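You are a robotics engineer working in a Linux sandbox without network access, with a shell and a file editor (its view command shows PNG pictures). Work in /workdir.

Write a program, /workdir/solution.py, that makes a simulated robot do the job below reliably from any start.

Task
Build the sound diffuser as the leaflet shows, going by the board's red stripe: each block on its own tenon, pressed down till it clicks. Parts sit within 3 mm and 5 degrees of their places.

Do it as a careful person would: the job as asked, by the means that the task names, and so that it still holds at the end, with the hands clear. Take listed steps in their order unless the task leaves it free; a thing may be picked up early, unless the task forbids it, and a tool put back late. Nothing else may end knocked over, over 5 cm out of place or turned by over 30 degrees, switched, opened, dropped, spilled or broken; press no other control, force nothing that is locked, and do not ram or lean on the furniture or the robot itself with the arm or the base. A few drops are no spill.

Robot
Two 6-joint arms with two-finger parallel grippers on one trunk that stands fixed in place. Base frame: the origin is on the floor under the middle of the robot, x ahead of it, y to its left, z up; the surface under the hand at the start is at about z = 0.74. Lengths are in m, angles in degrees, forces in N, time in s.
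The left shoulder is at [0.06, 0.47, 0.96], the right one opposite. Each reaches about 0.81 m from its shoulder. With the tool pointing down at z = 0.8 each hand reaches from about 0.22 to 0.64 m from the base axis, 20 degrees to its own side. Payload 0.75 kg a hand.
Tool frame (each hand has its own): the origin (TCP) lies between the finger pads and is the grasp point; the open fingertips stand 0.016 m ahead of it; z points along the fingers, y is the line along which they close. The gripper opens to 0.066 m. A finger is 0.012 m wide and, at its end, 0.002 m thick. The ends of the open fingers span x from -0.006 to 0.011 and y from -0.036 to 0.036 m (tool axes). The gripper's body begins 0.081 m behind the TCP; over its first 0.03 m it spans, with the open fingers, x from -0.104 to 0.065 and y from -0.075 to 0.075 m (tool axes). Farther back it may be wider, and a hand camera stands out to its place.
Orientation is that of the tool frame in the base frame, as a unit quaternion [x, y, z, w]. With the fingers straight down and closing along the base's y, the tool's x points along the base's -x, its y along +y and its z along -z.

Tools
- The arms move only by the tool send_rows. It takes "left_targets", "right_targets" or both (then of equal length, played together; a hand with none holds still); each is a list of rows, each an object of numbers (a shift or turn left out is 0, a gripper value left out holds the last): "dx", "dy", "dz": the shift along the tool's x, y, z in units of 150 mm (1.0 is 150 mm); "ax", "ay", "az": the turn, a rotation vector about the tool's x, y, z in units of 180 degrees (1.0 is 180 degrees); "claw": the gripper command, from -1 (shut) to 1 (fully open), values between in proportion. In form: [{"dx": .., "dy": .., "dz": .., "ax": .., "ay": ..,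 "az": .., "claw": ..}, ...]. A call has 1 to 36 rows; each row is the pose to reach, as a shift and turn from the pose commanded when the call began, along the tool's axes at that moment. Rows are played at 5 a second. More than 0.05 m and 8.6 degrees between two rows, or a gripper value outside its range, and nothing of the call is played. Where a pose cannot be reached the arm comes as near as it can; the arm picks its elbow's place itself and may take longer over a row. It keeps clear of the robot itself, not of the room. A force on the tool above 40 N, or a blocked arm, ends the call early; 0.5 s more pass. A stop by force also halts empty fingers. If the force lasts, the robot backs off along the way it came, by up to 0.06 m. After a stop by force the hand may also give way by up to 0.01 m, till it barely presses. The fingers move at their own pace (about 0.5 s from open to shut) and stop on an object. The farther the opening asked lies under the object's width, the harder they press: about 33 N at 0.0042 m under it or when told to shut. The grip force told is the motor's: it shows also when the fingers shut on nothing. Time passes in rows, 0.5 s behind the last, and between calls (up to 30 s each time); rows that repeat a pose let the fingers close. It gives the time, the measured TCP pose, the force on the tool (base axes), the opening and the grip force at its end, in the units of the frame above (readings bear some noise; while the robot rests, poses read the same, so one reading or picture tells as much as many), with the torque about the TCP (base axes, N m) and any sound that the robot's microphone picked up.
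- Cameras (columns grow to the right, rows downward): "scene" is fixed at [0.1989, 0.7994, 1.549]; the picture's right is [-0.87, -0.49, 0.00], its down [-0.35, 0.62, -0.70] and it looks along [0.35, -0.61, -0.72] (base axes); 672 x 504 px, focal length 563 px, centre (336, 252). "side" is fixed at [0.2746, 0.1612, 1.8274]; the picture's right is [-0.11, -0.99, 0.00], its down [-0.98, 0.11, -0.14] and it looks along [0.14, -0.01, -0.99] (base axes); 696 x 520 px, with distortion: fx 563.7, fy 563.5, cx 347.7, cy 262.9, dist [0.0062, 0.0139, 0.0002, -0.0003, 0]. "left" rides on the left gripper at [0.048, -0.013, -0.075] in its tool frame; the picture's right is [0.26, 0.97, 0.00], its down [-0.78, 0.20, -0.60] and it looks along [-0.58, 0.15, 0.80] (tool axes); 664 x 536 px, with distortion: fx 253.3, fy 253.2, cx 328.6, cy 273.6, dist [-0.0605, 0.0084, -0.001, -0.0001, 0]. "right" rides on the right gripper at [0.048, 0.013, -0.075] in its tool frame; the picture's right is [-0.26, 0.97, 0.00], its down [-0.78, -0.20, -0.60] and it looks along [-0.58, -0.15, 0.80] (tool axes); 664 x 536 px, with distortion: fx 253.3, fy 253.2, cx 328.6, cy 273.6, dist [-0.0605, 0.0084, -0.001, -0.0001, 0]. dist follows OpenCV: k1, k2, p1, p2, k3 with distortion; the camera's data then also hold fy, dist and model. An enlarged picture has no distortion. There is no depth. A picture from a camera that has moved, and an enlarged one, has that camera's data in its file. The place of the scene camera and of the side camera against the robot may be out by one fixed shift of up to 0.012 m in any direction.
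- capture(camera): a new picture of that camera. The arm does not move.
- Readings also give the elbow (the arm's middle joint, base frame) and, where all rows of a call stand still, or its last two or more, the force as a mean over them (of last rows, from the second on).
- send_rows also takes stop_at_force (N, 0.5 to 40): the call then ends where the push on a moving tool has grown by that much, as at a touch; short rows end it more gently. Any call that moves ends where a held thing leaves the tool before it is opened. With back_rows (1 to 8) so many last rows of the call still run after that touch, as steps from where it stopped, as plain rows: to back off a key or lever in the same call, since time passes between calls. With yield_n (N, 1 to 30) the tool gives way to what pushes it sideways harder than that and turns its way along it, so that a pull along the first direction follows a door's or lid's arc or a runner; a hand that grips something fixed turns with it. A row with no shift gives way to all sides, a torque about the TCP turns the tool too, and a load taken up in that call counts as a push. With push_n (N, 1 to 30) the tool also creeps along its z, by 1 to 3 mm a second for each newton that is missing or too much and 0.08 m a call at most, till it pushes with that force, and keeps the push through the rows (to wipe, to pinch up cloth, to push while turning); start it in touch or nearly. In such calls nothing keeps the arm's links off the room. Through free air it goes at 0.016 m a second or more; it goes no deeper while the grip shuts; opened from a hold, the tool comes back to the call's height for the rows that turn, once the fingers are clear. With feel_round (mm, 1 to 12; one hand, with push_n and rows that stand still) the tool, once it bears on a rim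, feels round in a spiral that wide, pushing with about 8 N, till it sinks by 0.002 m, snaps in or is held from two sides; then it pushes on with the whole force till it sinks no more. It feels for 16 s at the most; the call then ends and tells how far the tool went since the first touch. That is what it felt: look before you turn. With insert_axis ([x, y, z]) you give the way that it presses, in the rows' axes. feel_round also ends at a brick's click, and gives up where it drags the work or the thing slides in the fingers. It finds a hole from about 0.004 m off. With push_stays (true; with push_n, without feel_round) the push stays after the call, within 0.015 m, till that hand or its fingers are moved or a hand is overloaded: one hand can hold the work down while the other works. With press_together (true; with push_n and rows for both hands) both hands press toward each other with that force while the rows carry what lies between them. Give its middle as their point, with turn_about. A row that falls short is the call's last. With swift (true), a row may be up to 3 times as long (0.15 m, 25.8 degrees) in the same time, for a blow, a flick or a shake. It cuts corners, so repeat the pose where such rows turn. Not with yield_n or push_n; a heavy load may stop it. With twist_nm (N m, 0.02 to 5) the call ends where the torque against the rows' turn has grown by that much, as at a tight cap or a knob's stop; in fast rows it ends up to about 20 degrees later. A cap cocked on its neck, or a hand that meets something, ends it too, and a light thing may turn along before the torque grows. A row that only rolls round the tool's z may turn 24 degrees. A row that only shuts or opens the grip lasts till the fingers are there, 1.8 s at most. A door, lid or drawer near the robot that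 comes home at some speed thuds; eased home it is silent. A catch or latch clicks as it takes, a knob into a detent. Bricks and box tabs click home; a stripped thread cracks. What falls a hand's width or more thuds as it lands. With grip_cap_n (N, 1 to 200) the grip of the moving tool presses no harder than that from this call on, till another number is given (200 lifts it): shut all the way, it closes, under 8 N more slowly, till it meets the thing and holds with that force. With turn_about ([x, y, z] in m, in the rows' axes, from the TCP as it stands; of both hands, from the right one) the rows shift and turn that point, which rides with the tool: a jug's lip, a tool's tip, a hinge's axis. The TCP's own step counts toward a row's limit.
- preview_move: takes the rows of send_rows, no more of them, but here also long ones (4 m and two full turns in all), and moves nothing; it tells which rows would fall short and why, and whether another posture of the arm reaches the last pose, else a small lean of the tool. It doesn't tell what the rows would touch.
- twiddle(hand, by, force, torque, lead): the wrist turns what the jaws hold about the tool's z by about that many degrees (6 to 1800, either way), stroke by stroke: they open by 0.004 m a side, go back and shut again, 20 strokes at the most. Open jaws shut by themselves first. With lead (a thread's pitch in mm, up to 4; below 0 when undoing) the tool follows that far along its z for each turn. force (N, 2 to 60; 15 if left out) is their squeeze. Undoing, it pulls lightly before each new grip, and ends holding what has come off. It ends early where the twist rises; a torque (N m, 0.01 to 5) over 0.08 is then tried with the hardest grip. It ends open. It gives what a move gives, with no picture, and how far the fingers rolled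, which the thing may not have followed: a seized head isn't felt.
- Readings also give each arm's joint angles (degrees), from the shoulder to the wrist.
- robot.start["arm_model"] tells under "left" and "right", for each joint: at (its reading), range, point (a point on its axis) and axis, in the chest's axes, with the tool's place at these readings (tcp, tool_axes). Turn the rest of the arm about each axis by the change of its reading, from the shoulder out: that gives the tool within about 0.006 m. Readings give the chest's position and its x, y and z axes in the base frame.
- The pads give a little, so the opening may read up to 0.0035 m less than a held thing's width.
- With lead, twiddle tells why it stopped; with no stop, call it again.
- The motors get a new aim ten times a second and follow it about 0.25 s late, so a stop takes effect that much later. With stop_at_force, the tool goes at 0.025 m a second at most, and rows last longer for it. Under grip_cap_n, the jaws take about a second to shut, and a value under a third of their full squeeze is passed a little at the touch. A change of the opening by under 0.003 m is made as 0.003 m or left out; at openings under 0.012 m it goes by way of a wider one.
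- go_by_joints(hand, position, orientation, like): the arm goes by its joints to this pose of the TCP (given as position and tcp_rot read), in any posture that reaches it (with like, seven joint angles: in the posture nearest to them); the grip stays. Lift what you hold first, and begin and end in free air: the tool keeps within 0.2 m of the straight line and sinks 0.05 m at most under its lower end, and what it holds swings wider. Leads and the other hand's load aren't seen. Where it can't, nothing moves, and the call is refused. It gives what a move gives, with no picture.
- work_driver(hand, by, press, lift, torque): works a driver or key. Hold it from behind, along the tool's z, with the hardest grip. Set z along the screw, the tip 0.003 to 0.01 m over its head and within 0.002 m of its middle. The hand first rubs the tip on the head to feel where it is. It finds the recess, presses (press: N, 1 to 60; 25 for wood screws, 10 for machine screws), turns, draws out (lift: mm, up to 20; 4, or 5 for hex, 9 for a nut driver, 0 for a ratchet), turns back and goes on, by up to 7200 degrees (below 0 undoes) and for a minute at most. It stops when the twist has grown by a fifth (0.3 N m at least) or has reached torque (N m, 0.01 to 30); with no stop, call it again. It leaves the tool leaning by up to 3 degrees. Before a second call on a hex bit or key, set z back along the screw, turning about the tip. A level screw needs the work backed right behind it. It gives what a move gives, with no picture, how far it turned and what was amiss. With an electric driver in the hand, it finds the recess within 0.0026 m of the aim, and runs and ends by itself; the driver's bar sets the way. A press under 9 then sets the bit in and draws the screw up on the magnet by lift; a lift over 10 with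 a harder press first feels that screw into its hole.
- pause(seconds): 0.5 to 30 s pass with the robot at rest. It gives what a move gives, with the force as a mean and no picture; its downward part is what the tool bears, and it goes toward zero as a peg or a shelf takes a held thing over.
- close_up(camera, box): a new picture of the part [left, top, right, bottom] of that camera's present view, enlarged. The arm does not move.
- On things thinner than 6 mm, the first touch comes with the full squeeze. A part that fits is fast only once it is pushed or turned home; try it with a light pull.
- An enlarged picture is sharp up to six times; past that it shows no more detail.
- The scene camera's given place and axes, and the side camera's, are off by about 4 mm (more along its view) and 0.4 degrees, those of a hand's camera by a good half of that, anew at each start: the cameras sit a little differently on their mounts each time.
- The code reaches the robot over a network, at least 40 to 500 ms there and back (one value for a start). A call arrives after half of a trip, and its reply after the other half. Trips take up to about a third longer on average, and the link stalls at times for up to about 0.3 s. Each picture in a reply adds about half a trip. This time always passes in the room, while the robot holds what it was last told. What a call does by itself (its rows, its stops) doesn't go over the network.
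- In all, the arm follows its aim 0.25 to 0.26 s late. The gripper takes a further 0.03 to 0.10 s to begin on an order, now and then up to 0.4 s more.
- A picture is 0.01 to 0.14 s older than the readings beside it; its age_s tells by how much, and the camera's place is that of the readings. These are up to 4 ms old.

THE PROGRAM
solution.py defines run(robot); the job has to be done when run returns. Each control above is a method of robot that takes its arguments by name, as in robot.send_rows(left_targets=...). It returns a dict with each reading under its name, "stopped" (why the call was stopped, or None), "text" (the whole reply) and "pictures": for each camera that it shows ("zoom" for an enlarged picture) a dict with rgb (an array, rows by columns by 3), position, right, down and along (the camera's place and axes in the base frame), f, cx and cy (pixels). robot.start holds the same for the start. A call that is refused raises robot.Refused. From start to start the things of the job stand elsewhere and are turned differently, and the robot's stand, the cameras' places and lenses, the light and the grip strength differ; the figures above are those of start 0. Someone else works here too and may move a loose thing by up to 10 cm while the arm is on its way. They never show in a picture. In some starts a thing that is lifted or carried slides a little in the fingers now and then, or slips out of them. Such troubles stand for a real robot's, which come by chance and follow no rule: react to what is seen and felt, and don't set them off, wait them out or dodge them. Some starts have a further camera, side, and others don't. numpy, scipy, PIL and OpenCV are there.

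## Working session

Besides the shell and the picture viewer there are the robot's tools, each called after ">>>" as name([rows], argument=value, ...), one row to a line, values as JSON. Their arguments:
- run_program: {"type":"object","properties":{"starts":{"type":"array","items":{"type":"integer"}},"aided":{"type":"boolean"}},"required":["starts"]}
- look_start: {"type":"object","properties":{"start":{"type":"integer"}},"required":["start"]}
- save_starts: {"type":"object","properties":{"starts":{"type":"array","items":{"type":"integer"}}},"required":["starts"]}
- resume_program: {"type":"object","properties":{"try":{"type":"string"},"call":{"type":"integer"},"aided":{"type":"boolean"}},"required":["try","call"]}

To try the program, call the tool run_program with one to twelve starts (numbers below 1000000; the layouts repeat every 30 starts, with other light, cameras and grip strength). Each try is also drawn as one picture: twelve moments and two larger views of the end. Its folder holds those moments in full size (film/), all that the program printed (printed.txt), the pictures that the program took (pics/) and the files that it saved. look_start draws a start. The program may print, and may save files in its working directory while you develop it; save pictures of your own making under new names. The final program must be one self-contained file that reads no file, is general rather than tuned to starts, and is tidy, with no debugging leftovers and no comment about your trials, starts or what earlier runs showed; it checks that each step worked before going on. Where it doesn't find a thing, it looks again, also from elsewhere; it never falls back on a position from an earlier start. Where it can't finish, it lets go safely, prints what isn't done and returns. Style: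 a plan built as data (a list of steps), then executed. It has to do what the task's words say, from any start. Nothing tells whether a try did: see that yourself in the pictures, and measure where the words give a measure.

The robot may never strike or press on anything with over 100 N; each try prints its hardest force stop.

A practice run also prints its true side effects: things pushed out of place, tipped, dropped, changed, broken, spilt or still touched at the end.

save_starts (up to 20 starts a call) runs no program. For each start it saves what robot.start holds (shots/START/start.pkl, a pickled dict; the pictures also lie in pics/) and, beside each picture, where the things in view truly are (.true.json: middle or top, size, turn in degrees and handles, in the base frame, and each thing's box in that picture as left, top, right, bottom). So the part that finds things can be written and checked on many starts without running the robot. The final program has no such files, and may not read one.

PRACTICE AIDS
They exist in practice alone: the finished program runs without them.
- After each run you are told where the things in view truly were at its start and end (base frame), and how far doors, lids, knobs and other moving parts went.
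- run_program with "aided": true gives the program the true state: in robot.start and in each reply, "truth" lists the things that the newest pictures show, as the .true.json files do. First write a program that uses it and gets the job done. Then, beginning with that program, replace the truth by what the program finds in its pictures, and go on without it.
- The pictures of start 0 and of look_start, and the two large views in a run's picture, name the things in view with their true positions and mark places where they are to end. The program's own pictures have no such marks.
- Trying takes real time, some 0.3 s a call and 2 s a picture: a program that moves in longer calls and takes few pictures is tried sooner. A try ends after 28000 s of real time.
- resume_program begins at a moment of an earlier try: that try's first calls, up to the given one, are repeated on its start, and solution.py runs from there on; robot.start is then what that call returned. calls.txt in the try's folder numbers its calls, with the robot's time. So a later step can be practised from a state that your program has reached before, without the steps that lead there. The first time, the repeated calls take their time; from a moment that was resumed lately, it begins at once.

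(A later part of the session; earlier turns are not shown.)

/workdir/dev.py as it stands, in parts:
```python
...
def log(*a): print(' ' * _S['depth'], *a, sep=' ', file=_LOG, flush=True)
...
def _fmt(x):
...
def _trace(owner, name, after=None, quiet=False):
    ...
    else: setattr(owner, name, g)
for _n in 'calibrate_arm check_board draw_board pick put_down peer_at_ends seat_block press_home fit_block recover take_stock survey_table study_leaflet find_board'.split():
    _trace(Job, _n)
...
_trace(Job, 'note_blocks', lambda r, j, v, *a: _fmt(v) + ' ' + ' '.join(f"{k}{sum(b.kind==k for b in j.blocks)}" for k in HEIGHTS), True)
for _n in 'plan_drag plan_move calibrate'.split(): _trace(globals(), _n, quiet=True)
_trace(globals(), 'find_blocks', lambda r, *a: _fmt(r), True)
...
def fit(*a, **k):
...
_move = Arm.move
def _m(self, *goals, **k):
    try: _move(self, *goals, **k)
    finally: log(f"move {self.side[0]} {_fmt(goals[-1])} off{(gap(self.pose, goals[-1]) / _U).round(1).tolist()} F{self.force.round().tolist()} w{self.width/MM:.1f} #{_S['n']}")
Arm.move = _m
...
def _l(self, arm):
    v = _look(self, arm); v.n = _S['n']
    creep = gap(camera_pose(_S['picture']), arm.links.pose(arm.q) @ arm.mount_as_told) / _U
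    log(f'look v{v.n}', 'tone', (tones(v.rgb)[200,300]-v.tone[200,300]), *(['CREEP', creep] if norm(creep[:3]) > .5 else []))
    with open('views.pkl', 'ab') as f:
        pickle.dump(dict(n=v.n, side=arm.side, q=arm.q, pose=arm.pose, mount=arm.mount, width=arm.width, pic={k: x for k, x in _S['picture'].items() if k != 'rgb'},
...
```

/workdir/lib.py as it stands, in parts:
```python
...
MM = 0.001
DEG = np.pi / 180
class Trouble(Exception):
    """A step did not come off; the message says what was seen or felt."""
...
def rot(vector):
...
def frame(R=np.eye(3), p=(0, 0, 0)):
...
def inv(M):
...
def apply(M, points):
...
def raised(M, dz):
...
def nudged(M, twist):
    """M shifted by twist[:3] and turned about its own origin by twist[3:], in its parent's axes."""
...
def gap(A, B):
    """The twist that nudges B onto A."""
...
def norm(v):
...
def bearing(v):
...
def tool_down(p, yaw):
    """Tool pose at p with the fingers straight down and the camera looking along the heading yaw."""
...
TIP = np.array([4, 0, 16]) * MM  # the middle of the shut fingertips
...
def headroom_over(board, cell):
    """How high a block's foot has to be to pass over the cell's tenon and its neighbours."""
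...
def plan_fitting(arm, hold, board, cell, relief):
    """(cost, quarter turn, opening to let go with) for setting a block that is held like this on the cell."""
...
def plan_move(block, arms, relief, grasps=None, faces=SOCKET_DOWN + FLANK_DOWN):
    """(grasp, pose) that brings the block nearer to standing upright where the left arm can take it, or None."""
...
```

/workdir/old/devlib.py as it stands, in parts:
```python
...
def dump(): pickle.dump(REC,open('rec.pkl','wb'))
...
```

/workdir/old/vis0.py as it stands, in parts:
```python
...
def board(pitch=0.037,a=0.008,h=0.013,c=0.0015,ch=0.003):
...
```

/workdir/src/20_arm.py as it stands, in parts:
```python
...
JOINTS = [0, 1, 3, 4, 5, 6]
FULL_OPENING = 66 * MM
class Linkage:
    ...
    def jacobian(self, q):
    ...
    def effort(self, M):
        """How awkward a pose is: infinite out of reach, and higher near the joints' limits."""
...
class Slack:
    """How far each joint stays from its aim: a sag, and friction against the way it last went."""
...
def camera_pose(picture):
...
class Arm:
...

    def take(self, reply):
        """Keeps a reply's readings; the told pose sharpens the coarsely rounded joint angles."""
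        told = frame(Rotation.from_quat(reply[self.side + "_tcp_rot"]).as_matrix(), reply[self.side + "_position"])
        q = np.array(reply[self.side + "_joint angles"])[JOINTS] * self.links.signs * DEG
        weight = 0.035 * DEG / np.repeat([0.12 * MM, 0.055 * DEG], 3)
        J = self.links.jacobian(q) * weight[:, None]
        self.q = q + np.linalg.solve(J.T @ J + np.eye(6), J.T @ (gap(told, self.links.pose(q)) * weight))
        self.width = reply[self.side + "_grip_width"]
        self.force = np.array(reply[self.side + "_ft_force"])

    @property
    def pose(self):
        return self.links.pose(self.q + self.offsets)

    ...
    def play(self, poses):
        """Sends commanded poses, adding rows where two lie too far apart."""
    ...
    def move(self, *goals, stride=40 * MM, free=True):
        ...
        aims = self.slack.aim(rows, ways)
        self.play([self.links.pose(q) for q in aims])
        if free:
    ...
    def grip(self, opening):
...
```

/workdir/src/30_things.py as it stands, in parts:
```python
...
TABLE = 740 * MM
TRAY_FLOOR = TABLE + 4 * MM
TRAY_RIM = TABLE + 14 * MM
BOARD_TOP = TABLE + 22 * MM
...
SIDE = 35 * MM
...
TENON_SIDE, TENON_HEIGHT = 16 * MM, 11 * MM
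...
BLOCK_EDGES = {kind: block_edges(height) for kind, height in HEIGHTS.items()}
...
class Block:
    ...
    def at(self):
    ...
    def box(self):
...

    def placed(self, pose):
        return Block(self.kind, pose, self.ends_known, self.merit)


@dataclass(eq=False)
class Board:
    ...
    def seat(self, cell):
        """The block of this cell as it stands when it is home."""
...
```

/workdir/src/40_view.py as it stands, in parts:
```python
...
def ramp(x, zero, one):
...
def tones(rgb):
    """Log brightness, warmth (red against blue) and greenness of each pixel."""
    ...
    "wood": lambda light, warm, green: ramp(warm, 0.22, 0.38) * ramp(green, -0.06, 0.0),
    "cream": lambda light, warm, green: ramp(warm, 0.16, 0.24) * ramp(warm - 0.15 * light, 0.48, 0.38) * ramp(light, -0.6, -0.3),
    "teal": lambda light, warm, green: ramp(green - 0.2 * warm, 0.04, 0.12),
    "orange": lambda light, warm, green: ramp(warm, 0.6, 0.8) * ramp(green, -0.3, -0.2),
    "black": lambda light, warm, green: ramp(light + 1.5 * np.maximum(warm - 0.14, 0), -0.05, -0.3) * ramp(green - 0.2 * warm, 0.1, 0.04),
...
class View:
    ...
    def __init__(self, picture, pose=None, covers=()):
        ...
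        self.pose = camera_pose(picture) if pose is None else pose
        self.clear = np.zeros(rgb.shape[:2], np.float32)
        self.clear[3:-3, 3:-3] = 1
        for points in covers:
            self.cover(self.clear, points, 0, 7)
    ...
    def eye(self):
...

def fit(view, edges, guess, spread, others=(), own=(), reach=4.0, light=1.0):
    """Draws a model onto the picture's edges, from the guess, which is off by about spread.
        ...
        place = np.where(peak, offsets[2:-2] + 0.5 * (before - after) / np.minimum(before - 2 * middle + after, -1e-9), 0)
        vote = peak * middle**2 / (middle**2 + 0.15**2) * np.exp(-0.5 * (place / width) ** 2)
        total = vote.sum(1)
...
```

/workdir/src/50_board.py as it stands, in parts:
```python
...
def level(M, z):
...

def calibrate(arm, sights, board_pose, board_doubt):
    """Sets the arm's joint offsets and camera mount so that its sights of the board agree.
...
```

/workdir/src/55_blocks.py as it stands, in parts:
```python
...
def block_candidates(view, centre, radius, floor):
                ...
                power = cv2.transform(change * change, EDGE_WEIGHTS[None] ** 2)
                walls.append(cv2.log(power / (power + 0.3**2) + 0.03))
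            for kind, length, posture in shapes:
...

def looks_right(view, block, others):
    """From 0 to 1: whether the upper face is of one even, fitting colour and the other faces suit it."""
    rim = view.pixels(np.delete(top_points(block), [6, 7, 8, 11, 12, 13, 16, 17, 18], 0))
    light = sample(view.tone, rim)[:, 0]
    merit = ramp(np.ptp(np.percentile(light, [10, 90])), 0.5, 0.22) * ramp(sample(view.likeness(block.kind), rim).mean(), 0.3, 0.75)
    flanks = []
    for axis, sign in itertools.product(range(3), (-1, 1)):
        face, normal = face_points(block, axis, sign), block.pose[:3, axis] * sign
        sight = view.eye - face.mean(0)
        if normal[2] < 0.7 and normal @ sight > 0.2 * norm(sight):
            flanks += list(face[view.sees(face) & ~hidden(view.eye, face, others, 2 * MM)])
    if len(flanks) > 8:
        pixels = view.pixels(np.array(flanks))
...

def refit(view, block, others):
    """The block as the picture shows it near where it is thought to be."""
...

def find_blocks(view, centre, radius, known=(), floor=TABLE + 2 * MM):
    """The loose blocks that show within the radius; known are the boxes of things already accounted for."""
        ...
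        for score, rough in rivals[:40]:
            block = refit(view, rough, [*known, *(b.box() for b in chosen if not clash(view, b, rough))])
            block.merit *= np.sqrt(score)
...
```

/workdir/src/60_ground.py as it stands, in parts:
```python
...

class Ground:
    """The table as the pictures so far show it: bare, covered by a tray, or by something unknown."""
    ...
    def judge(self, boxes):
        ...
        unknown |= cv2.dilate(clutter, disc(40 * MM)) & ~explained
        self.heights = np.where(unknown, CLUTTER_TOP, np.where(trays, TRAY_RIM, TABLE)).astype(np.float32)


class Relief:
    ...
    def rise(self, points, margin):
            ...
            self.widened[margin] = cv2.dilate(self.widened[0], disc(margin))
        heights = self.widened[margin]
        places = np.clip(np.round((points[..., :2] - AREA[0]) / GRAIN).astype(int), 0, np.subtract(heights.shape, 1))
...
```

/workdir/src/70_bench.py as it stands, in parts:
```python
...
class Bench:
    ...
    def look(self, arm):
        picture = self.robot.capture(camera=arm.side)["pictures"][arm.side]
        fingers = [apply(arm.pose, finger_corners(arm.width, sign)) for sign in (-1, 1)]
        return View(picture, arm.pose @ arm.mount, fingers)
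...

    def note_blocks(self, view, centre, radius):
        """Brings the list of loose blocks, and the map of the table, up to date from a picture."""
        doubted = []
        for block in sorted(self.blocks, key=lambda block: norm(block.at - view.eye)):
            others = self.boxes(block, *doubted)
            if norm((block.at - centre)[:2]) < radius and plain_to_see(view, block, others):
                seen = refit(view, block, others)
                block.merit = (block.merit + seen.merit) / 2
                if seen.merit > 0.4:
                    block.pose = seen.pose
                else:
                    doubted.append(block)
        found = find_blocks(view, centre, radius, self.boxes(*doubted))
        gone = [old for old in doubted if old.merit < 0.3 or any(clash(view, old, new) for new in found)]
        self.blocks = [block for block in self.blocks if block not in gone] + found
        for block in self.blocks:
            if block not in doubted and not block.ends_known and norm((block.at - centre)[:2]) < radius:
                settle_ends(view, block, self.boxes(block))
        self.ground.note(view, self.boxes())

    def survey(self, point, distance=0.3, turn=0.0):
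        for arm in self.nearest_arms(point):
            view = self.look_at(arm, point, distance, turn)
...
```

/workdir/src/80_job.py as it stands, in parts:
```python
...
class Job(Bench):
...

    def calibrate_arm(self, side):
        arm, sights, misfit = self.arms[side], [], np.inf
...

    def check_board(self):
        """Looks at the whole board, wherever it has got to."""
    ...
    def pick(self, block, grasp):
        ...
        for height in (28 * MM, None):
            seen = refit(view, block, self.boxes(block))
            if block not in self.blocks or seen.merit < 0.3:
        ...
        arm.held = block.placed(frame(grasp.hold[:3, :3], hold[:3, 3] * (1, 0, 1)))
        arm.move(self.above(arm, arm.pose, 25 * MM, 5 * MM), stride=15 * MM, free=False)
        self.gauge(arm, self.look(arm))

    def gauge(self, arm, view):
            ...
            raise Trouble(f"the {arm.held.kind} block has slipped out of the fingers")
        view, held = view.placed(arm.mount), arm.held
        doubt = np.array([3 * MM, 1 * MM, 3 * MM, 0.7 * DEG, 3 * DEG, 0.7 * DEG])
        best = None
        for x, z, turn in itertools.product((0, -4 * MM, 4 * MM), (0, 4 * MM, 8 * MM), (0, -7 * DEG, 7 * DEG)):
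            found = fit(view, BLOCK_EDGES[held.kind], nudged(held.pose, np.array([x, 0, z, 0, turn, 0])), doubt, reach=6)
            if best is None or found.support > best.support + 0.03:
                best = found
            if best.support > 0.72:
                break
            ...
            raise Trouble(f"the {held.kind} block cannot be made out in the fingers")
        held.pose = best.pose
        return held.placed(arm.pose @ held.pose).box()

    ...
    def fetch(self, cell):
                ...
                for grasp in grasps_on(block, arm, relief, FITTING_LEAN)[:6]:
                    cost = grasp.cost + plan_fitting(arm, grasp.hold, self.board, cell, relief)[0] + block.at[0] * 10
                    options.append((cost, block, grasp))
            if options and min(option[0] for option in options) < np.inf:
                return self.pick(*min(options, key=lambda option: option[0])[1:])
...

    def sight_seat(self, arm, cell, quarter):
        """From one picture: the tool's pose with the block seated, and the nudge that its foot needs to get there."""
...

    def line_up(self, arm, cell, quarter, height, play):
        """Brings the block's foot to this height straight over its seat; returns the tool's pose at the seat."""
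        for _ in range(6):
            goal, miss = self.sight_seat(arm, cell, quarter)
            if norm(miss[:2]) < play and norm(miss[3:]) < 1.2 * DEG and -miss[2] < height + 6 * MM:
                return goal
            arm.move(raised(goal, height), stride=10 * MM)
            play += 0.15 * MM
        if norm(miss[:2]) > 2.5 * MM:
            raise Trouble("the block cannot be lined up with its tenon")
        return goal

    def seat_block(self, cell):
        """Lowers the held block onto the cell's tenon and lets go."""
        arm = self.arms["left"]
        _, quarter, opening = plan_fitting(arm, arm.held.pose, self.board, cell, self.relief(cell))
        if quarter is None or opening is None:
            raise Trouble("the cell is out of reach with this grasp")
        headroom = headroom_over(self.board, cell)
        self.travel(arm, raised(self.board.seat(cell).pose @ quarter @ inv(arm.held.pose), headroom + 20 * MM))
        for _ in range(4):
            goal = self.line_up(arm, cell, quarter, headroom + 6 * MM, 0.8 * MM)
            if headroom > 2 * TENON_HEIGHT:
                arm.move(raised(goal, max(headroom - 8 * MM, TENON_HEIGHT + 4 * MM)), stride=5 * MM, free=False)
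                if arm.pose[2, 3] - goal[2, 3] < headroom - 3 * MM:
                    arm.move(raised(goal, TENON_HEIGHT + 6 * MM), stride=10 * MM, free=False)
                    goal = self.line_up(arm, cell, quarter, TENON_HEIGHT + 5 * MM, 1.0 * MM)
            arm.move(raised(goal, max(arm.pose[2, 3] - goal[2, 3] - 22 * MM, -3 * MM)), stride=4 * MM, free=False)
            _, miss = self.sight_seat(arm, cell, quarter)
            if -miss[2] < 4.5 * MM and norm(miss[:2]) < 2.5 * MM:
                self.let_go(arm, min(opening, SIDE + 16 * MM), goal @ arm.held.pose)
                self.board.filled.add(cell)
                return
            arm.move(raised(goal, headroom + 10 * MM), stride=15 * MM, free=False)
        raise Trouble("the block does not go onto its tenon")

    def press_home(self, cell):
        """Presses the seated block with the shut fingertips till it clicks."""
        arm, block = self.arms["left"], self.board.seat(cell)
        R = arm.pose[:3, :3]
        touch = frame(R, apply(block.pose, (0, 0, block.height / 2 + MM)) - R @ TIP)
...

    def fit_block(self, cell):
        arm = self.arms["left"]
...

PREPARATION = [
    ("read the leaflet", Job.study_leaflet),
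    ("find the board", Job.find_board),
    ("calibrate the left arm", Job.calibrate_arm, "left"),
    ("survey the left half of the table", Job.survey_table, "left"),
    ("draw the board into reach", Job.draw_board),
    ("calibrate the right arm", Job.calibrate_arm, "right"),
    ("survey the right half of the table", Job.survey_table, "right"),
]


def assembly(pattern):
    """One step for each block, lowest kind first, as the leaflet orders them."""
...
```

```bash
cd /workdir && python3 - <<'E'
import re
def sub(p,a,b,n=1):
    s=open(p).read(); assert a in s,(p,a); open(p,'w').write(s.replace(a,b) if n==0 else s.replace(a,b,n))
def between(p,a,b,new):
    s=open(p).read(); i=s.index(a); j=s.index(b,i) if b else len(s); open(p,'w').write(s[:i]+new+s[j:])
p='src/20_arm.py'
between(p,"    def take(self, reply):","    @property",'''    def take(self, reply):
        self.q = np.array(reply[self.side + "_joint angles"])[JOINTS] * self.links.signs * DEG
        self.sharpen(frame(Rotation.from_quat(reply[self.side + "_tcp_rot"]).as_matrix(), reply[self.side + "_position"]))
        self.width = reply[self.side + "_grip_width"]
        self.force = np.array(reply[self.side + "_ft_force"])

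    def sharpen(self, told, doubt=0.035 * DEG):
        """Improves the joint readings, which are off by about doubt, from a told pose of the tool."""
        weight = doubt / np.repeat([0.12 * MM, 0.055 * DEG], 3)
        J = self.links.jacobian(self.q) * weight[:, None]
        self.q = self.q + np.linalg.solve(J.T @ J + np.eye(6), J.T @ (gap(told, self.links.pose(self.q)) * weight))

''')
sub(p,"        self.play([self.links.pose(q) for q in aims])","        self.play([self.links.pose(q) for q in (*aims, aims[-1])])")

p='src/50_board.py'
between(p,"def calibrate(",None,'''def calibrate(sights, board_pose):
    """Sets the joint offsets and camera mounts of the arms so that their sights of the board agree.

    A sight is (arm, joint readings, the camera pose assumed for it, its Fit). Returns the board's pose and the misfit.
    """
    arms = list(dict.fromkeys(sight[0] for sight in sights))
    doubt = np.r_[np.array([0.6, 0.8, 0.8, 2, 2, 2]) * DEG, [2 * MM] * 3, [0.25 * DEG] * 3]
    doubt = np.r_[0.05, 0.05, 10 * DEG, np.tile(doubt, len(arms))]
    measured = []
    for arm, q, camera, found in sights:
        lever = np.eye(6)
        lever[:3, 3:] = np.cross(np.eye(3), found.pose[:3, 3] - camera[:3, 3]).T
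        noise = np.linalg.inv(found.information + np.eye(6)) + lever @ np.diag(spread(0.4, 0.4, 0.1, 0.1) ** 2) @ lever.T
        measured.append((arm, q, inv(camera) @ found.pose, np.linalg.inv(np.linalg.cholesky(noise))))

    def adopt(x):
        for arm, values in zip(arms, (x * doubt)[3:].reshape(-1, 12)):
            arm.offsets, arm.mount = values[:6], nudged(arm.mount_as_told, values[6:])
        return nudged(board_pose, np.r_[x[:2] * doubt[:2], 0, 0, 0, x[2] * doubt[2]])

    def misses(x):
        pose = adopt(x)
        return np.concatenate([x] + [W @ gap(arm.links.pose(q + arm.offsets) @ arm.mount @ Z, pose) for arm, q, Z, W in measured])

    x = np.zeros(len(doubt))
    for _ in range(3):
        here = misses(x)
        J = np.array([misses(x + 1e-4 * unit) - here for unit in np.eye(len(x))]).T / 1e-4
        x -= np.linalg.lstsq(J, here, rcond=None)[0]
    return adopt(x), float(np.sqrt(np.mean(misses(x)[len(x) :] ** 2)))
''')

p='src/40_view.py'
sub(p,"ramp(warm - 0.15 * light, 0.48, 0.38) * ramp(light, -0.6, -0.3)","ramp(warm + 0.1 * light, 0.56, 0.47) * ramp(light, -0.7, -0.4)")
sub(p,'ramp(warm, 0.6, 0.8) * ramp(green, -0.3, -0.2)','ramp(warm - 2 * green, 0.5, 0.7) * ramp(green, -0.3, -0.2)')
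sub(p,"others=(), own=(), reach=4.0, light=1.0):","others=(), own=(), reach=4.0, light=1.0, faint=0.15):")
sub(p,"(middle**2 + 0.15**2)","(middle**2 + faint**2)")
sub(p,'''        self.clear = np.zeros(rgb.shape[:2], np.float32)
        self.clear[3:-3, 3:-3] = 1
''','''        self.whole = np.pad(np.ones(np.subtract(rgb.shape[:2], 6), np.float32), 3)
        self.clear = self.whole.copy()
''')
sub(p,'''    def placed(self, pose):
        """The same picture, with the camera's pose given in other axes."""
        view = copy.copy(self)
        view.pose = pose
''','''    def between_fingers(self, mount):
        """The same picture in tool axes, for what the fingers hold and so do not hide."""
        view = copy.copy(self)
        view.pose, view.clear = mount, self.whole
''')

p='src/55_blocks.py'
between(p,"def looks_right","    flanks = []",'''def looks_right(view, block, others):
    """From 0 to 1: whether the upper face is of one even, fitting colour and the other faces suit it."""
    points = np.delete(top_points(block), [6, 7, 8, 11, 12, 13, 16, 17, 18], 0)
    rim = view.pixels(points)
    light = sample(view.tone, rim)[:, 0]
    plane = np.c_[points[:, :2] - block.at[:2], np.ones(len(points))]
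    uneven = np.std(light - 0.7 * plane @ np.linalg.lstsq(plane, light, rcond=None)[0])
    merit = ramp(uneven, 0.16, 0.06) * ramp(sample(view.likeness(block.kind), rim).mean(), 0.3, 0.75)
    if block.kind == "cream":
        around = view.pixels(points.mean(0) + 1.8 * (points - points.mean(0)))
        merit *= ramp(np.median(light - sample(view.tone, around)[:, 0]), 0.05, 0.2)
''')
between(p,"def refit(","def find_blocks",'''def nearest_turn(R, target):
    """R turned by quarters about its own axes to lie nearest the target."""
    relative = R.T @ target
    turns = Rotation.create_group("O").as_matrix()
    return R @ turns[np.argmax((turns * relative).sum((1, 2)))]


def at_rest(block, floor):
    """The block's pose, set flat on the floor if that is how it nearly lies."""
    R = block.pose[:3, :3]
    axis = np.argmax(abs(R[2]))
    up, rise = R[:, axis] * np.sign(R[2, axis]), block.box().half[axis]
    if up[2] < np.cos(6 * DEG) or abs(block.at[2] - rise - floor) > 8 * MM:
        return block.pose
    return frame(rot(np.cross(up, (0, 0, 1))) @ R, (*block.at[:2], floor + rise))


def refit(view, block, others, ground):
    """The block as the picture shows it near where it is thought to be."""
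    others = [box for box in others if norm(box.pose[:3, 3] - block.at) < 0.2]
    reach = np.clip(2.5 * MM * view.f / norm(view.eye - block.at), 3, 7)
    guess = at_rest(block, ground.floor_at(block.at))
    doubt = spread(4, 3, 3, 5) if guess is block.pose else spread(4, 1.5, 0.4, 5)
    found = fit(view, BLOCK_EDGES[block.kind], guess, doubt, others, reach=reach, faint=0.1)
    seen = block.placed(found.pose)
    seen.merit = ramp(found.support, 0.3, 0.8) * looks_right(view, seen, others)
    return seen


''')
sub(p,"def find_blocks(view, centre, radius, known=(), floor=TABLE + 2 * MM):","def find_blocks(view, centre, radius, known, ground, floor=TABLE + 2 * MM):")
sub(p,"if not clash(view, b, rough))])","if not clash(view, b, rough))], ground)")
sub(p,"power / (power + 0.3**2)","power / (power + 0.22**2)")

p='src/60_ground.py'
sub(p,'''        self.heights = np.where(unknown, CLUTTER_TOP, np.where(trays, TRAY_RIM, TABLE)).astype(np.float32)
''','''        floors = cv2.erode(trays, disc(15 * MM))
        self.heights = np.select([unknown > 0, floors > 0, trays > 0], [CLUTTER_TOP, TRAY_FLOOR, TRAY_RIM], TABLE).astype(np.float32)

    def floor_at(self, point):
        return TRAY_FLOOR if TABLE + MM < looked_up(self.heights, point) < TRAY_RIM + MM else TABLE
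''')
sub(p,'''class Ground:''','''def looked_up(image, points):
    places = np.clip(np.round((points[..., :2] - AREA[0]) / GRAIN).astype(int), 0, np.subtract(image.shape, 1))
    return image[places[..., 0], places[..., 1]]


class Ground:''')
between(p,"        heights = self.widened[margin]",None,"        return looked_up(self.widened[margin], points) - points[..., 2]\n")
sub('src/30_things.py',"TRAY_RIM = TABLE + 14 * MM","TRAY_RIM = TABLE + 16 * MM")

p='src/70_bench.py'
sub(p,'''        fingers = [apply''','''        arm.sharpen(camera_pose(picture) @ inv(arm.mount_as_told), 0.15 * DEG)
        fingers = [apply''')
between(p,"    def note_blocks(","        for block in self.blocks:\n            if block not in doubted",'''    def note_blocks(self, view, centre, radius):
        """Brings the list of loose blocks, and the map of the table, up to date from a picture."""
        doubted = []
        for block in sorted(self.blocks, key=lambda block: norm(block.at - view.eye)):
            others = self.boxes(block, *doubted)
            if norm((block.at - centre)[:2]) < radius and plain_to_see(view, block, others):
                seen = refit(view, block, others, self.ground)
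                block.merit = (block.merit + seen.merit) / 2
                if seen.merit > 0.4:
                    block.pose = seen.pose
                else:
                    doubted.append(block)
        for new in find_blocks(view, centre, radius, self.boxes(*doubted), self.ground):
            rivals = [old for old in doubted if clash(view, old, new)]
            self.blocks = [block for block in self.blocks if block not in rivals] + [new]
            for old in rivals:
                doubted.remove(old)
                R = nearest_turn(new.pose[:3, :3], old.pose[:3, :3])
                if old.kind == new.kind and abs(R[:, 2] @ new.pose[:3, 2]) > 0.9 and norm(old.at - new.at) < 15 * MM:
                    old.pose, old.merit, self.blocks[-1] = frame(R, new.at), new.merit, old
        self.blocks = [block for block in self.blocks if block not in doubted or block.merit > 0.3]
''')

p='src/80_job.py'
between(p,"    def calibrate_arm(","    def check_board",'''    def calibrate_arms(self, *sides):
        """Learns where the arms truly are from their views of the board, and starts the map of the table anew."""
        sights, misfit = [], np.inf
        self.ground, self.blocks = Ground(), []
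        for arm in (self.arms[side] for side in sides):
            own = 0
            for distance, turn, lean in CALIBRATION_VIEWS:
                view = self.look_at(arm, self.board.pose[:3, 3], distance, turn * DEG, lean * DEG) if own < 4 else None
                if view and view.eye[2] - BOARD_TOP > 0.65 * norm(view.eye - self.board.pose[:3, 3]):
                    found = fit_board(view, self.board, search_board(view, self.board)[0], spread(10, 10, 4, 4), reach=5)
                    if found.support > 0.5:
                        own += 1
                        sights.append((arm, arm.q, view.pose, found))
                        self.board.pose, misfit = calibrate(sights, level(found.pose, BOARD_TOP))
            if own < 2 or misfit > 2.5:
                raise Trouble(f"the {arm.side} camera's views of the board do not agree")
        self.calibrated = [self.arms[side] for side in sides]

    def survey_round_board(self):
        x, y, _ = self.board.pose[:3, 3]
        for aside, ahead in ((0.13, x), (0.13, 0.31), (-0.13, 0.31), (-0.13, x - 0.05)):
            self.survey(np.array([ahead, y + aside, TABLE + 30 * MM]))

    def survey_table(self):
        for point in LOOKOUTS:
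            self.survey(point)

''')
sub(p,"refit(view, block, self.boxes(block))","refit(view, block, self.boxes(block), self.ground)")
sub(p,'''        arm.move(self.above(arm, arm.pose, 25 * MM, 5 * MM), stride=15 * MM, free=False)
        self.gauge(arm, self.look(arm))
''','''        arm.held.merit = 1.0
        arm.move(self.above(arm, arm.pose, 40 * MM, 5 * MM), stride=15 * MM, free=False)
''')
sub(p,"view, held = view.placed(arm.mount), arm.held","view, held = view.between_fingers(arm.mount), arm.held")
sub(p,"doubt, reach=6)","doubt, reach=6, faint=0.1)")
sub(p,"0.7 * DEG, 3 * DEG, 0.7 * DEG])","0.7 * DEG, 2 * DEG, 0.7 * DEG])")
sub(p,"            if best.support > 0.72:","            if best.support > min(0.8, held.merit - 0.07):")
sub(p,"        held.pose = best.pose\n","        held.pose, held.merit = best.pose, best.support\n")
between(p,"            if options and min(option[0] for option in options) < np.inf:","    def sight_seat",'''            cost, block, grasp = min(options, key=lambda option: option[0], default=(np.inf, None, None))
            if cost < 5 or not self.bring_nearer(blocks):
                if cost == np.inf:
                    raise Trouble(f"no {kind} block can be taken up")
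                return self.pick(block, grasp)
        raise Trouble(f"no {kind} block could be brought within reach")

    def bring_nearer(self, blocks):
        """Ferries, turns or stands up one of the blocks, if there is a way to."""
        for block in sorted(blocks, key=lambda block: block.at[0]):
            if not block.ends_known and abs(block.pose[2, 2]) < 0.7:
                self.peer_at_ends(block)
            move = plan_move(block, self.arms, self.relief(block)) if block in self.blocks else None
            if move:
                self.pick(block, move[0])
                self.put_down(move[0].arm, move[1])
                return True
        return False

''')
sub(p," + block.at[0] * 10\n"," + 2 * (block.at[0] - 0.6)\n")
between(p,"    def line_up(","    def fit_block",'''    def line_up(self, arm, cell, quarter, height, play):
        """Brings the block's foot to this height straight over its seat; returns the tool's pose at the seat."""
        for _ in range(6):
            goal, miss = self.sight_seat(arm, cell, quarter)
            if norm(miss[:2]) < play and norm(miss[3:]) < 1.2 * DEG and -miss[2] < height + 5 * MM:
                return goal
            arm.move(raised(goal, height), stride=10 * MM)
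            play += 0.15 * MM
        if norm(miss[:2]) > 2.5 * MM:
            raise Trouble("the block cannot be lined up with its tenon")
        return goal

    def sinks(self, arm, goal, height):
        """Lowers the block a little past an edge that it might land on, and tells whether it went by."""
        arm.move(raised(goal, height - 6 * MM), stride=4 * MM, free=False)
        return arm.pose[2, 3] - goal[2, 3] < height - 3.5 * MM

    def seat_block(self, cell):
        """Lowers the held block onto the cell's tenon and lets go."""
        arm = self.arms["left"]
        _, quarter, opening = plan_fitting(arm, arm.held.pose, self.board, cell, self.relief(cell))
        if quarter is None or opening is None:
            raise Trouble("the cell is out of reach with this grasp")
        edges = sorted({headroom_over(self.board, cell), TENON_HEIGHT}, reverse=True)
        self.travel(arm, raised(self.board.seat(cell).pose @ quarter @ inv(arm.held.pose), edges[0] + 16 * MM))
        for _ in range(8):
            goal = self.line_up(arm, cell, quarter, edges[0] + 5 * MM, 1.0 * MM)
            if self.sinks(arm, goal, edges[0]):
                if len(edges) > 1:
                    edges.pop(0)
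                    arm.move(raised(goal, edges[0] + 6 * MM), stride=10 * MM, free=False)
                    continue
                arm.move(raised(goal, -2 * MM), stride=4 * MM, free=False)
                _, miss = self.sight_seat(arm, cell, quarter)
                if -miss[2] < 4.5 * MM and norm(miss[:2]) < 2.5 * MM:
                    self.let_go(arm, min(opening, SIDE + 16 * MM), goal @ arm.held.pose)
                    self.board.filled.add(cell)
                    arm.move(raised(goal, 30 * MM), stride=12 * MM, free=False)
                    return
            arm.move(raised(goal, edges[0] + 6 * MM), stride=10 * MM, free=False)
        raise Trouble("the block does not go onto its tenon")

    def press_home(self, cell):
        """Presses the seated block straight down with the shut fingertips till it clicks."""
        arm, block = self.arms["left"], self.board.seat(cell)
        top = apply(block.pose, (0, 0, block.height / 2 + MM))
        touch = tool_down(top, bearing(-arm.pose[:3, 0])) @ frame(p=-TIP)
        if arm.links.effort(raised(touch, 20 * MM)) == np.inf:
            raise Trouble("the cell is too far off to be pressed")
        if norm(gap(touch, arm.pose)[:2]) > 20 * MM:
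            self.travel(arm, raised(touch, 25 * MM))
        arm.move(raised(touch, 12 * MM))
        arm.grip(0)
        if arm.width > 5 * MM:
            raise Trouble("the fingers closed on the block instead of over it")
        before = arm.clicks
        for depth in np.arange(8, 27, 3) * MM:
            arm.move(raised(touch, -depth), stride=6 * MM, free=False)
            if arm.clicks > before or arm.force[2] > 30:
                break
        arm.move(raised(touch, 30 * MM), stride=20 * MM, free=False)
        arm.grip(FULL_OPENING)

''')
between(p,"PREPARATION = [","def assembly",'''PREPARATION = [
    ("read the leaflet", Job.study_leaflet),
    ("find the board", Job.find_board),
    ("calibrate the left arm", Job.calibrate_arms, "left"),
    ("look round the board", Job.survey_round_board),
    ("draw the board into reach", Job.draw_board),
    ("calibrate both arms", Job.calibrate_arms, "left", "right"),
    ("find the blocks", Job.survey_table),
]


''')
sub('dev.py',"calibrate_arm ","calibrate_arms ")
sub('dev.py',"for _n in 'plan_drag plan_move calibrate'.split(): _trace(globals(), _n, quiet=True)","""for _n in 'plan_drag plan_move'.split(): _trace(globals(), _n, quiet=True)
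_trace(globals(), 'calibrate', lambda r, s, *a: _fmt(r) + ' ' + str(s[-1][0].offsets / DEG), True)
_aim = Slack.aim
def _a(self, q, way):
    r = _aim(self, q, way); _S['aim'] = (q, way, r); return r
Slack.aim = _a""")
sub('dev.py',"""    try: _move(self, *goals, **k)
    finally: log(""","""    q0 = self.q
    try:
        _move(self, *goals, **k)
        with open('moves.pkl', 'ab') as f: pickle.dump((self.side, q0, *_S['aim'], self.q, k.get('free', True), self.held and self.held.kind, self.force), f)
    finally: log(""")
sub('dev.py',"    log(f'look v{v.n}', 'tone', (tones(v.rgb)[200,300]-v.tone[200,300]), *(['CREEP', creep] if norm(creep[:3]) > .5 else []))\n","")
sub('dev.py',"    creep = gap(camera_pose(_S['picture']), arm.links.pose(arm.q) @ arm.mount_as_told) / _U\n","")
E
./build.sh dev.py
```

```text
(no output)
```

>>> run_program(starts=[0,1,2,7], aided=true)

```text
start 0: the program ran to its end; ended at 818 s after 652 calls; force stops 0; side effects: none; picture: runs/017_start0/film.png
truly, at the start (base frame, m): diffuser board middle [0.535, 0.196, 0.756], turned -94.0 degrees; low block middle [0.462, 0.524, 0.756], turned -88.0 degrees; low block middle [0.47, -0.023, 0.756], turned -90.0 degrees; low block middle [0.465, 0.449, 0.756], turned -88.0 degrees; low block middle [0.353, -0.107, 0.752], turned -79.0 degrees; low block middle [0.468, 0.378, 0.756], turned -88.0 degrees; short block middle [0.455, -0.182, 0.761], turned 48.0 degrees; short block middle [0.529, 0.525, 0.768], turned -88.0 degrees; short block middle [0.537, -0.025, 0.768], turned -90.0 degrees; short block middle [0.532, 0.454, 0.768], turned -88.0 degrees; medium block middle [0.537, -0.094, 0.78], turned -90.0 degrees; medium block middle [0.535, 0.382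, 0.78], turned -88.0 degrees; medium block middle [0.537, -0.167, 0.78], turned -90.0 degrees; medium block middle [0.596, 0.528, 0.78], turned -88.0 degrees; medium block middle [0.604, -0.025, 0.78], turned -90.0 degrees; tall block middle [0.599, 0.458, 0.792], turned -88.0 degrees
truly, at the end (base frame, m): diffuser board middle [0.361, 0.205, 0.756], turned -94.0 degrees; low block middle [0.436, 0.126, 0.774], turned -94.0 degrees; low block middle [0.293, 0.209, 0.774], turned -94.0 degrees; low block middle [0.409, 0.276, 0.774], turned -94.0 degrees; low block middle [0.328, 0.17, 0.774], turned -94.0 degrees; low block middle [0.37, 0.241, 0.774], turned -93.0 degrees; short block middle [0.372, 0.278, 0.786], turned 86.0 degrees; short block middle [0.441, 0.2, 0.786], turned -94.0 degrees; short block middle [0.296, 0.246, 0.786], turned -4.0 degrees; short block middle [0.399, 0.128, 0.786], turned -94.0 degrees; medium block middle [0.333, 0.244, 0.798], turned -94.0 degrees; medium block middle [0.446, 0.273, 0.798], turned -94.0 degrees; medium block middle [0.365, 0.168, 0.798], turned -3.0 degrees; medium block middle [0.404, 0.202, 0.798], turned 176.0 degrees; medium block middle [0.604, -0.025, 0.78], turned -90.0 degrees; tall block middle [0.599, 0.458, 0.792], turned -88.0 degrees
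fit the teal block in row 3, column 1: the grasp planned for the teal block no longer suits
fit the teal block in row 3, column 1: the grasp planned for the teal block no longer suits
fit the orange block in row 5, column 5: no orange block can be taken up
fit the orange block in row 5, column 5: no orange block can be taken up
fit the orange block in row 5, column 5: no orange block can be taken up
fit the orange block in row 5, column 5: no orange block can be taken up
fit the orange block in row 5, column 5: no orange block can be taken up
fit the orange block in row 5, column 5: no orange block can be taken up
Not done: fit the orange block in row 5, column 5; fit the black block in row 1, column 4; fit the black block in row 2, column 2; fit the black block in row 3, column 5; fit the black block in row 4, column 3; fit the black block in row 5, column 1

start 1: the program ran to its end; ended at 653 s after 450 calls; force stops 0; side effects: none; picture: runs/017_start1/film.png
truly, at the start (base frame, m): diffuser board middle [0.502, 0.136, 0.756], turned 179.0 degrees; low block middle [0.46, 0.48, 0.756], turned -89.0 degrees; low block middle [0.47, -0.073, 0.756], turned -90.0 degrees; low block middle [0.461, 0.405, 0.756], turned -89.0 degrees; low block middle [0.337, -0.173, 0.752], turned 173.0 degrees; low block middle [0.462, 0.334, 0.756], turned -89.0 degrees; short block middle [0.381, -0.257, 0.757], turned -92.0 degrees; short block middle [0.527, 0.479, 0.768], turned -89.0 degrees; short block middle [0.537, -0.075, 0.768], turned -90.0 degrees; short block middle [0.528, 0.408, 0.768], turned -89.0 degrees; medium block middle [0.537, -0.144, 0.78], turned -90.0 degrees; medium block middle [0.529, 0.336, 0.78], turned -89.0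 degrees; medium block middle [0.537, -0.217, 0.78], turned -90.0 degrees; medium block middle [0.594, 0.479, 0.78], turned -89.0 degrees; medium block middle [0.604, -0.075, 0.78], turned -90.0 degrees; tall block middle [0.595, 0.409, 0.792], turned -89.0 degrees
truly, at the end (base frame, m): diffuser board middle [0.306, 0.161, 0.756], turned 179.0 degrees; low block middle [0.23, 0.082, 0.774], turned 179.0 degrees; low block middle [0.307, 0.229, 0.774], turned 90.0 degrees; low block middle [0.379, 0.116, 0.774], turned -89.0 degrees; low block middle [0.269, 0.192, 0.774], turned 89.0 degrees; low block middle [0.343, 0.154, 0.774], turned 179.0 degrees; short block middle [0.325, -0.191, 0.757], turned 106.0 degrees; short block middle [0.304, 0.081, 0.786], turned 178.0 degrees; short block middle [0.537, -0.074, 0.768], turned -90.0 degrees; short block middle [0.231, 0.119, 0.786], turned 179.0 degrees; medium block middle [0.537, -0.144, 0.78], turned -90.0 degrees; medium block middle [0.529, 0.336, 0.78], turned -89.0 degrees; medium block middle [0.537, -0.217, 0.78], turned -90.0 degrees; medium block middle [0.594, 0.479, 0.78], turned -89.0 degrees; medium block middle [0.604, -0.075, 0.78], turned -90.0 degrees; tall block middle [0.595, 0.409, 0.792], turned -89.0 degrees
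fit the cream block in row 3, column 2: the cream block is not where it was
fit the teal block in row 3, column 1: the teal block has shifted in the fingers
fit the teal block in row 3, column 1: the grasp planned for the teal block no longer suits
fit the teal block in row 3, column 1: the grasp planned for the teal block no longer suits
fit the teal block in row 3, column 1: the grasp planned for the teal block no longer suits
fit the teal block in row 3, column 1: the grasp planned for the teal block no longer suits
fit the teal block in row 3, column 1: the grasp planned for the teal block no longer suits
Not done: fit the teal block in row 3, column 1; fit the teal block in row 5, column 2; fit the orange block in row 1, column 1; fit the orange block in row 2, column 3; fit the orange block in row 3, column 4; fit the orange block in row 4, column 2; fit the orange block in row 5, column 5; fit the black block in row 1, column 4; fit the black block in row 2, column 2; fit the black block in row 3, column 5; fit the black block in row 4, column 3; fit the black block in row 5, column 1

start 2: the program ran to its end; ended at 557 s after 455 calls; force stops 0; side effects: none; picture: runs/017_start2/film.png
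truly, at the start (base frame, m): diffuser board middle [0.568, 0.128, 0.756], turned 92.0 degrees; low block middle [0.456, 0.494, 0.756], turned -94.0 degrees; low block middle [0.47, -0.073, 0.756], turned -90.0 degrees; low block middle [0.451, 0.42, 0.756], turned -94.0 degrees; low block middle [0.342, -0.135, 0.752], turned -29.0 degrees; low block middle [0.445, 0.349, 0.756], turned -94.0 degrees; short block middle [0.397, -0.24, 0.757], turned 71.0 degrees; short block middle [0.523, 0.488, 0.768], turned -94.0 degrees; short block middle [0.537, -0.075, 0.768], turned -90.0 degrees; short block middle [0.518, 0.417, 0.768], turned -94.0 degrees; medium block middle [0.537, -0.144, 0.78], turned -90.0 degrees; medium block middle [0.512, 0.345, 0.78], turned -94.0 degrees; medium block middle [0.537, -0.217, 0.78], turned -90.0 degrees; medium block middle [0.59, 0.482, 0.78], turned -94.0 degrees; medium block middle [0.604, -0.075, 0.78], turned -90.0 degrees; tall block middle [0.585, 0.412, 0.792], turned -94.0 degrees
truly, at the end (base frame, m): diffuser board middle [0.322, 0.17, 0.756], turned 93.0 degrees; low block middle [0.283, 0.093, 0.774], turned -177.0 degrees; low block middle [0.389, 0.173, 0.774], turned -87.0 degrees; low block middle [0.238, 0.239, 0.774], turned 94.0 degrees; low block middle [0.351, 0.208, 0.774], turned 4.0 degrees; low block middle [0.318, 0.132, 0.774], turned -87.0 degrees; short block middle [0.397, -0.24, 0.757], turned 71.0 degrees; short block middle [0.242, 0.165, 0.786], turned -177.0 degrees; short block middle [0.32, 0.095, 0.786], turned -87.0 degrees; short block middle [0.275, 0.241, 0.786], turned -87.0 degrees; medium block middle [0.537, -0.144, 0.78], turned -90.0 degrees; medium block middle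 [0.512, 0.345, 0.78], turned -94.0 degrees; medium block middle [0.537, -0.217, 0.78], turned -90.0 degrees; medium block middle [0.59, 0.482, 0.78], turned -94.0 degrees; medium block middle [0.604, -0.075, 0.78], turned -90.0 degrees; tall block middle [0.584, 0.412, 0.792], turned -94.0 degrees
fit the teal block in row 5, column 2: no teal block can be taken up
fit the teal block in row 5, column 2: no teal block can be taken up
fit the teal block in row 5, column 2: no teal block can be taken up
fit the teal block in row 5, column 2: no teal block can be taken up
fit the teal block in row 5, column 2: no teal block can be taken up
fit the teal block in row 5, column 2: no teal block can be taken up
Not done: fit the teal block in row 5, column 2; fit the orange block in row 1, column 1; fit the orange block in row 2, column 3; fit the orange block in row 3, column 4; fit the orange block in row 4, column 2; fit the orange block in row 5, column 5; fit the black block in row 1, column 4; fit the black block in row 2, column 2; fit the black block in row 3, column 5; fit the black block in row 4, column 3; fit the black block in row 5, column 1

start 7: the program ran to its end; ended at 1468 s after 1294 calls; force stops 0; side effects: none; picture: runs/017_start7/film.png
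truly, at the start (base frame, m): diffuser board middle [0.561, 0.319, 0.756], turned -84.0 degrees; low block middle [0.447, 0.687, 0.756], turned -93.0 degrees; low block middle [0.47, 0.127, 0.756], turned -90.0 degrees; low block middle [0.443, 0.612, 0.756], turned -93.0 degrees; low block middle [0.388, 0.028, 0.752], turned 143.0 degrees; low block middle [0.44, 0.541, 0.756], turned -93.0 degrees; short block middle [0.329, 0.043, 0.757], turned -93.0 degrees; short block middle [0.514, 0.682, 0.768], turned -93.0 degrees; short block middle [0.537, 0.125, 0.768], turned -90.0 degrees; short block middle [0.51, 0.611, 0.768], turned -93.0 degrees; medium block middle [0.537, 0.056, 0.78], turned -90.0 degrees; medium block middle [0.507, 0.539, 0.78], turned -93.0 degrees; medium block middle [0.537, -0.017, 0.78], turned -90.0 degrees; medium block middle [0.581, 0.679, 0.78], turned -93.0 degrees; medium block middle [0.604, 0.125, 0.78], turned -90.0 degrees; tall block middle [0.577, 0.608, 0.792], turned -93.0 degrees
truly, at the end (base frame, m): diffuser board middle [0.456, 0.35, 0.756], turned -83.0 degrees; low block middle [0.388, 0.341, 0.774], turned 97.0 degrees; low block middle [0.457, 0.388, 0.774], turned -83.0 degrees; low block middle [0.489, 0.429, 0.774], turned -83.0 degrees; low block middle [0.43, 0.31, 0.774], turned 97.0 degrees; low block middle [0.544, 0.287, 0.774], turned -83.0 degrees; short block middle [0.383, 0.378, 0.786], turned 97.0 degrees; short block middle [0.452, 0.424, 0.786], turned -83.0 degrees; short block middle [0.508, 0.283, 0.786], turned 7.0 degrees; short block middle [0.535, 0.361, 0.786], turned -83.0 degrees; medium block middle [0.466, 0.314, 0.798], turned 97.0 degrees; medium block middle [0.525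, 0.434, 0.798], turned -82.0 degrees; medium block middle [0.42, 0.383, 0.798], turned -172.0 degrees; medium block middle [0.498, 0.356, 0.798], turned -173.0 degrees; medium block middle [0.398, 0.268, 0.798], turned 8.0 degrees; tall block middle [0.54, 0.324, 0.81], turned -83.0 degrees
calibrate both arms: the right camera's views of the board do not agree
fit the teal block in row 1, column 3: the block did not click
fit the teal block in row 1, column 3: the block did not click
fit the teal block in row 2, column 5: the block did not click
fit the teal block in row 5, column 2: the block did not click
fit the orange block in row 1, column 1: the block did not click
fit the orange block in row 3, column 4: the block does not go onto its tenon
fit the orange block in row 3, column 4: stopped in row 4 (left hand): the held thing left the tool; the commanded pose is now the measured one
fit the orange block in row 4, column 2: the block did not click
fit the orange block in row 4, column 2: the block did not click
fit the orange block in row 5, column 5: the block does not go onto its tenon
fit the black block in row 2, column 2: the block does not go onto its tenon
fit the black block in row 3, column 5: the block did not click
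fit the black block in row 4, column 3: the block cannot be lined up with its tenon
fit the black block in row 5, column 1: no black block can be taken up
fit the black block in row 5, column 1: no black block can be taken up
fit the black block in row 5, column 1: no black block can be taken up
fit the black block in row 5, column 1: no black block can be taken up
fit the black block in row 5, column 1: no black block can be taken up
fit the black block in row 5, column 1: no black block can be taken up
Not done: fit the black block in row 5, column 1
```

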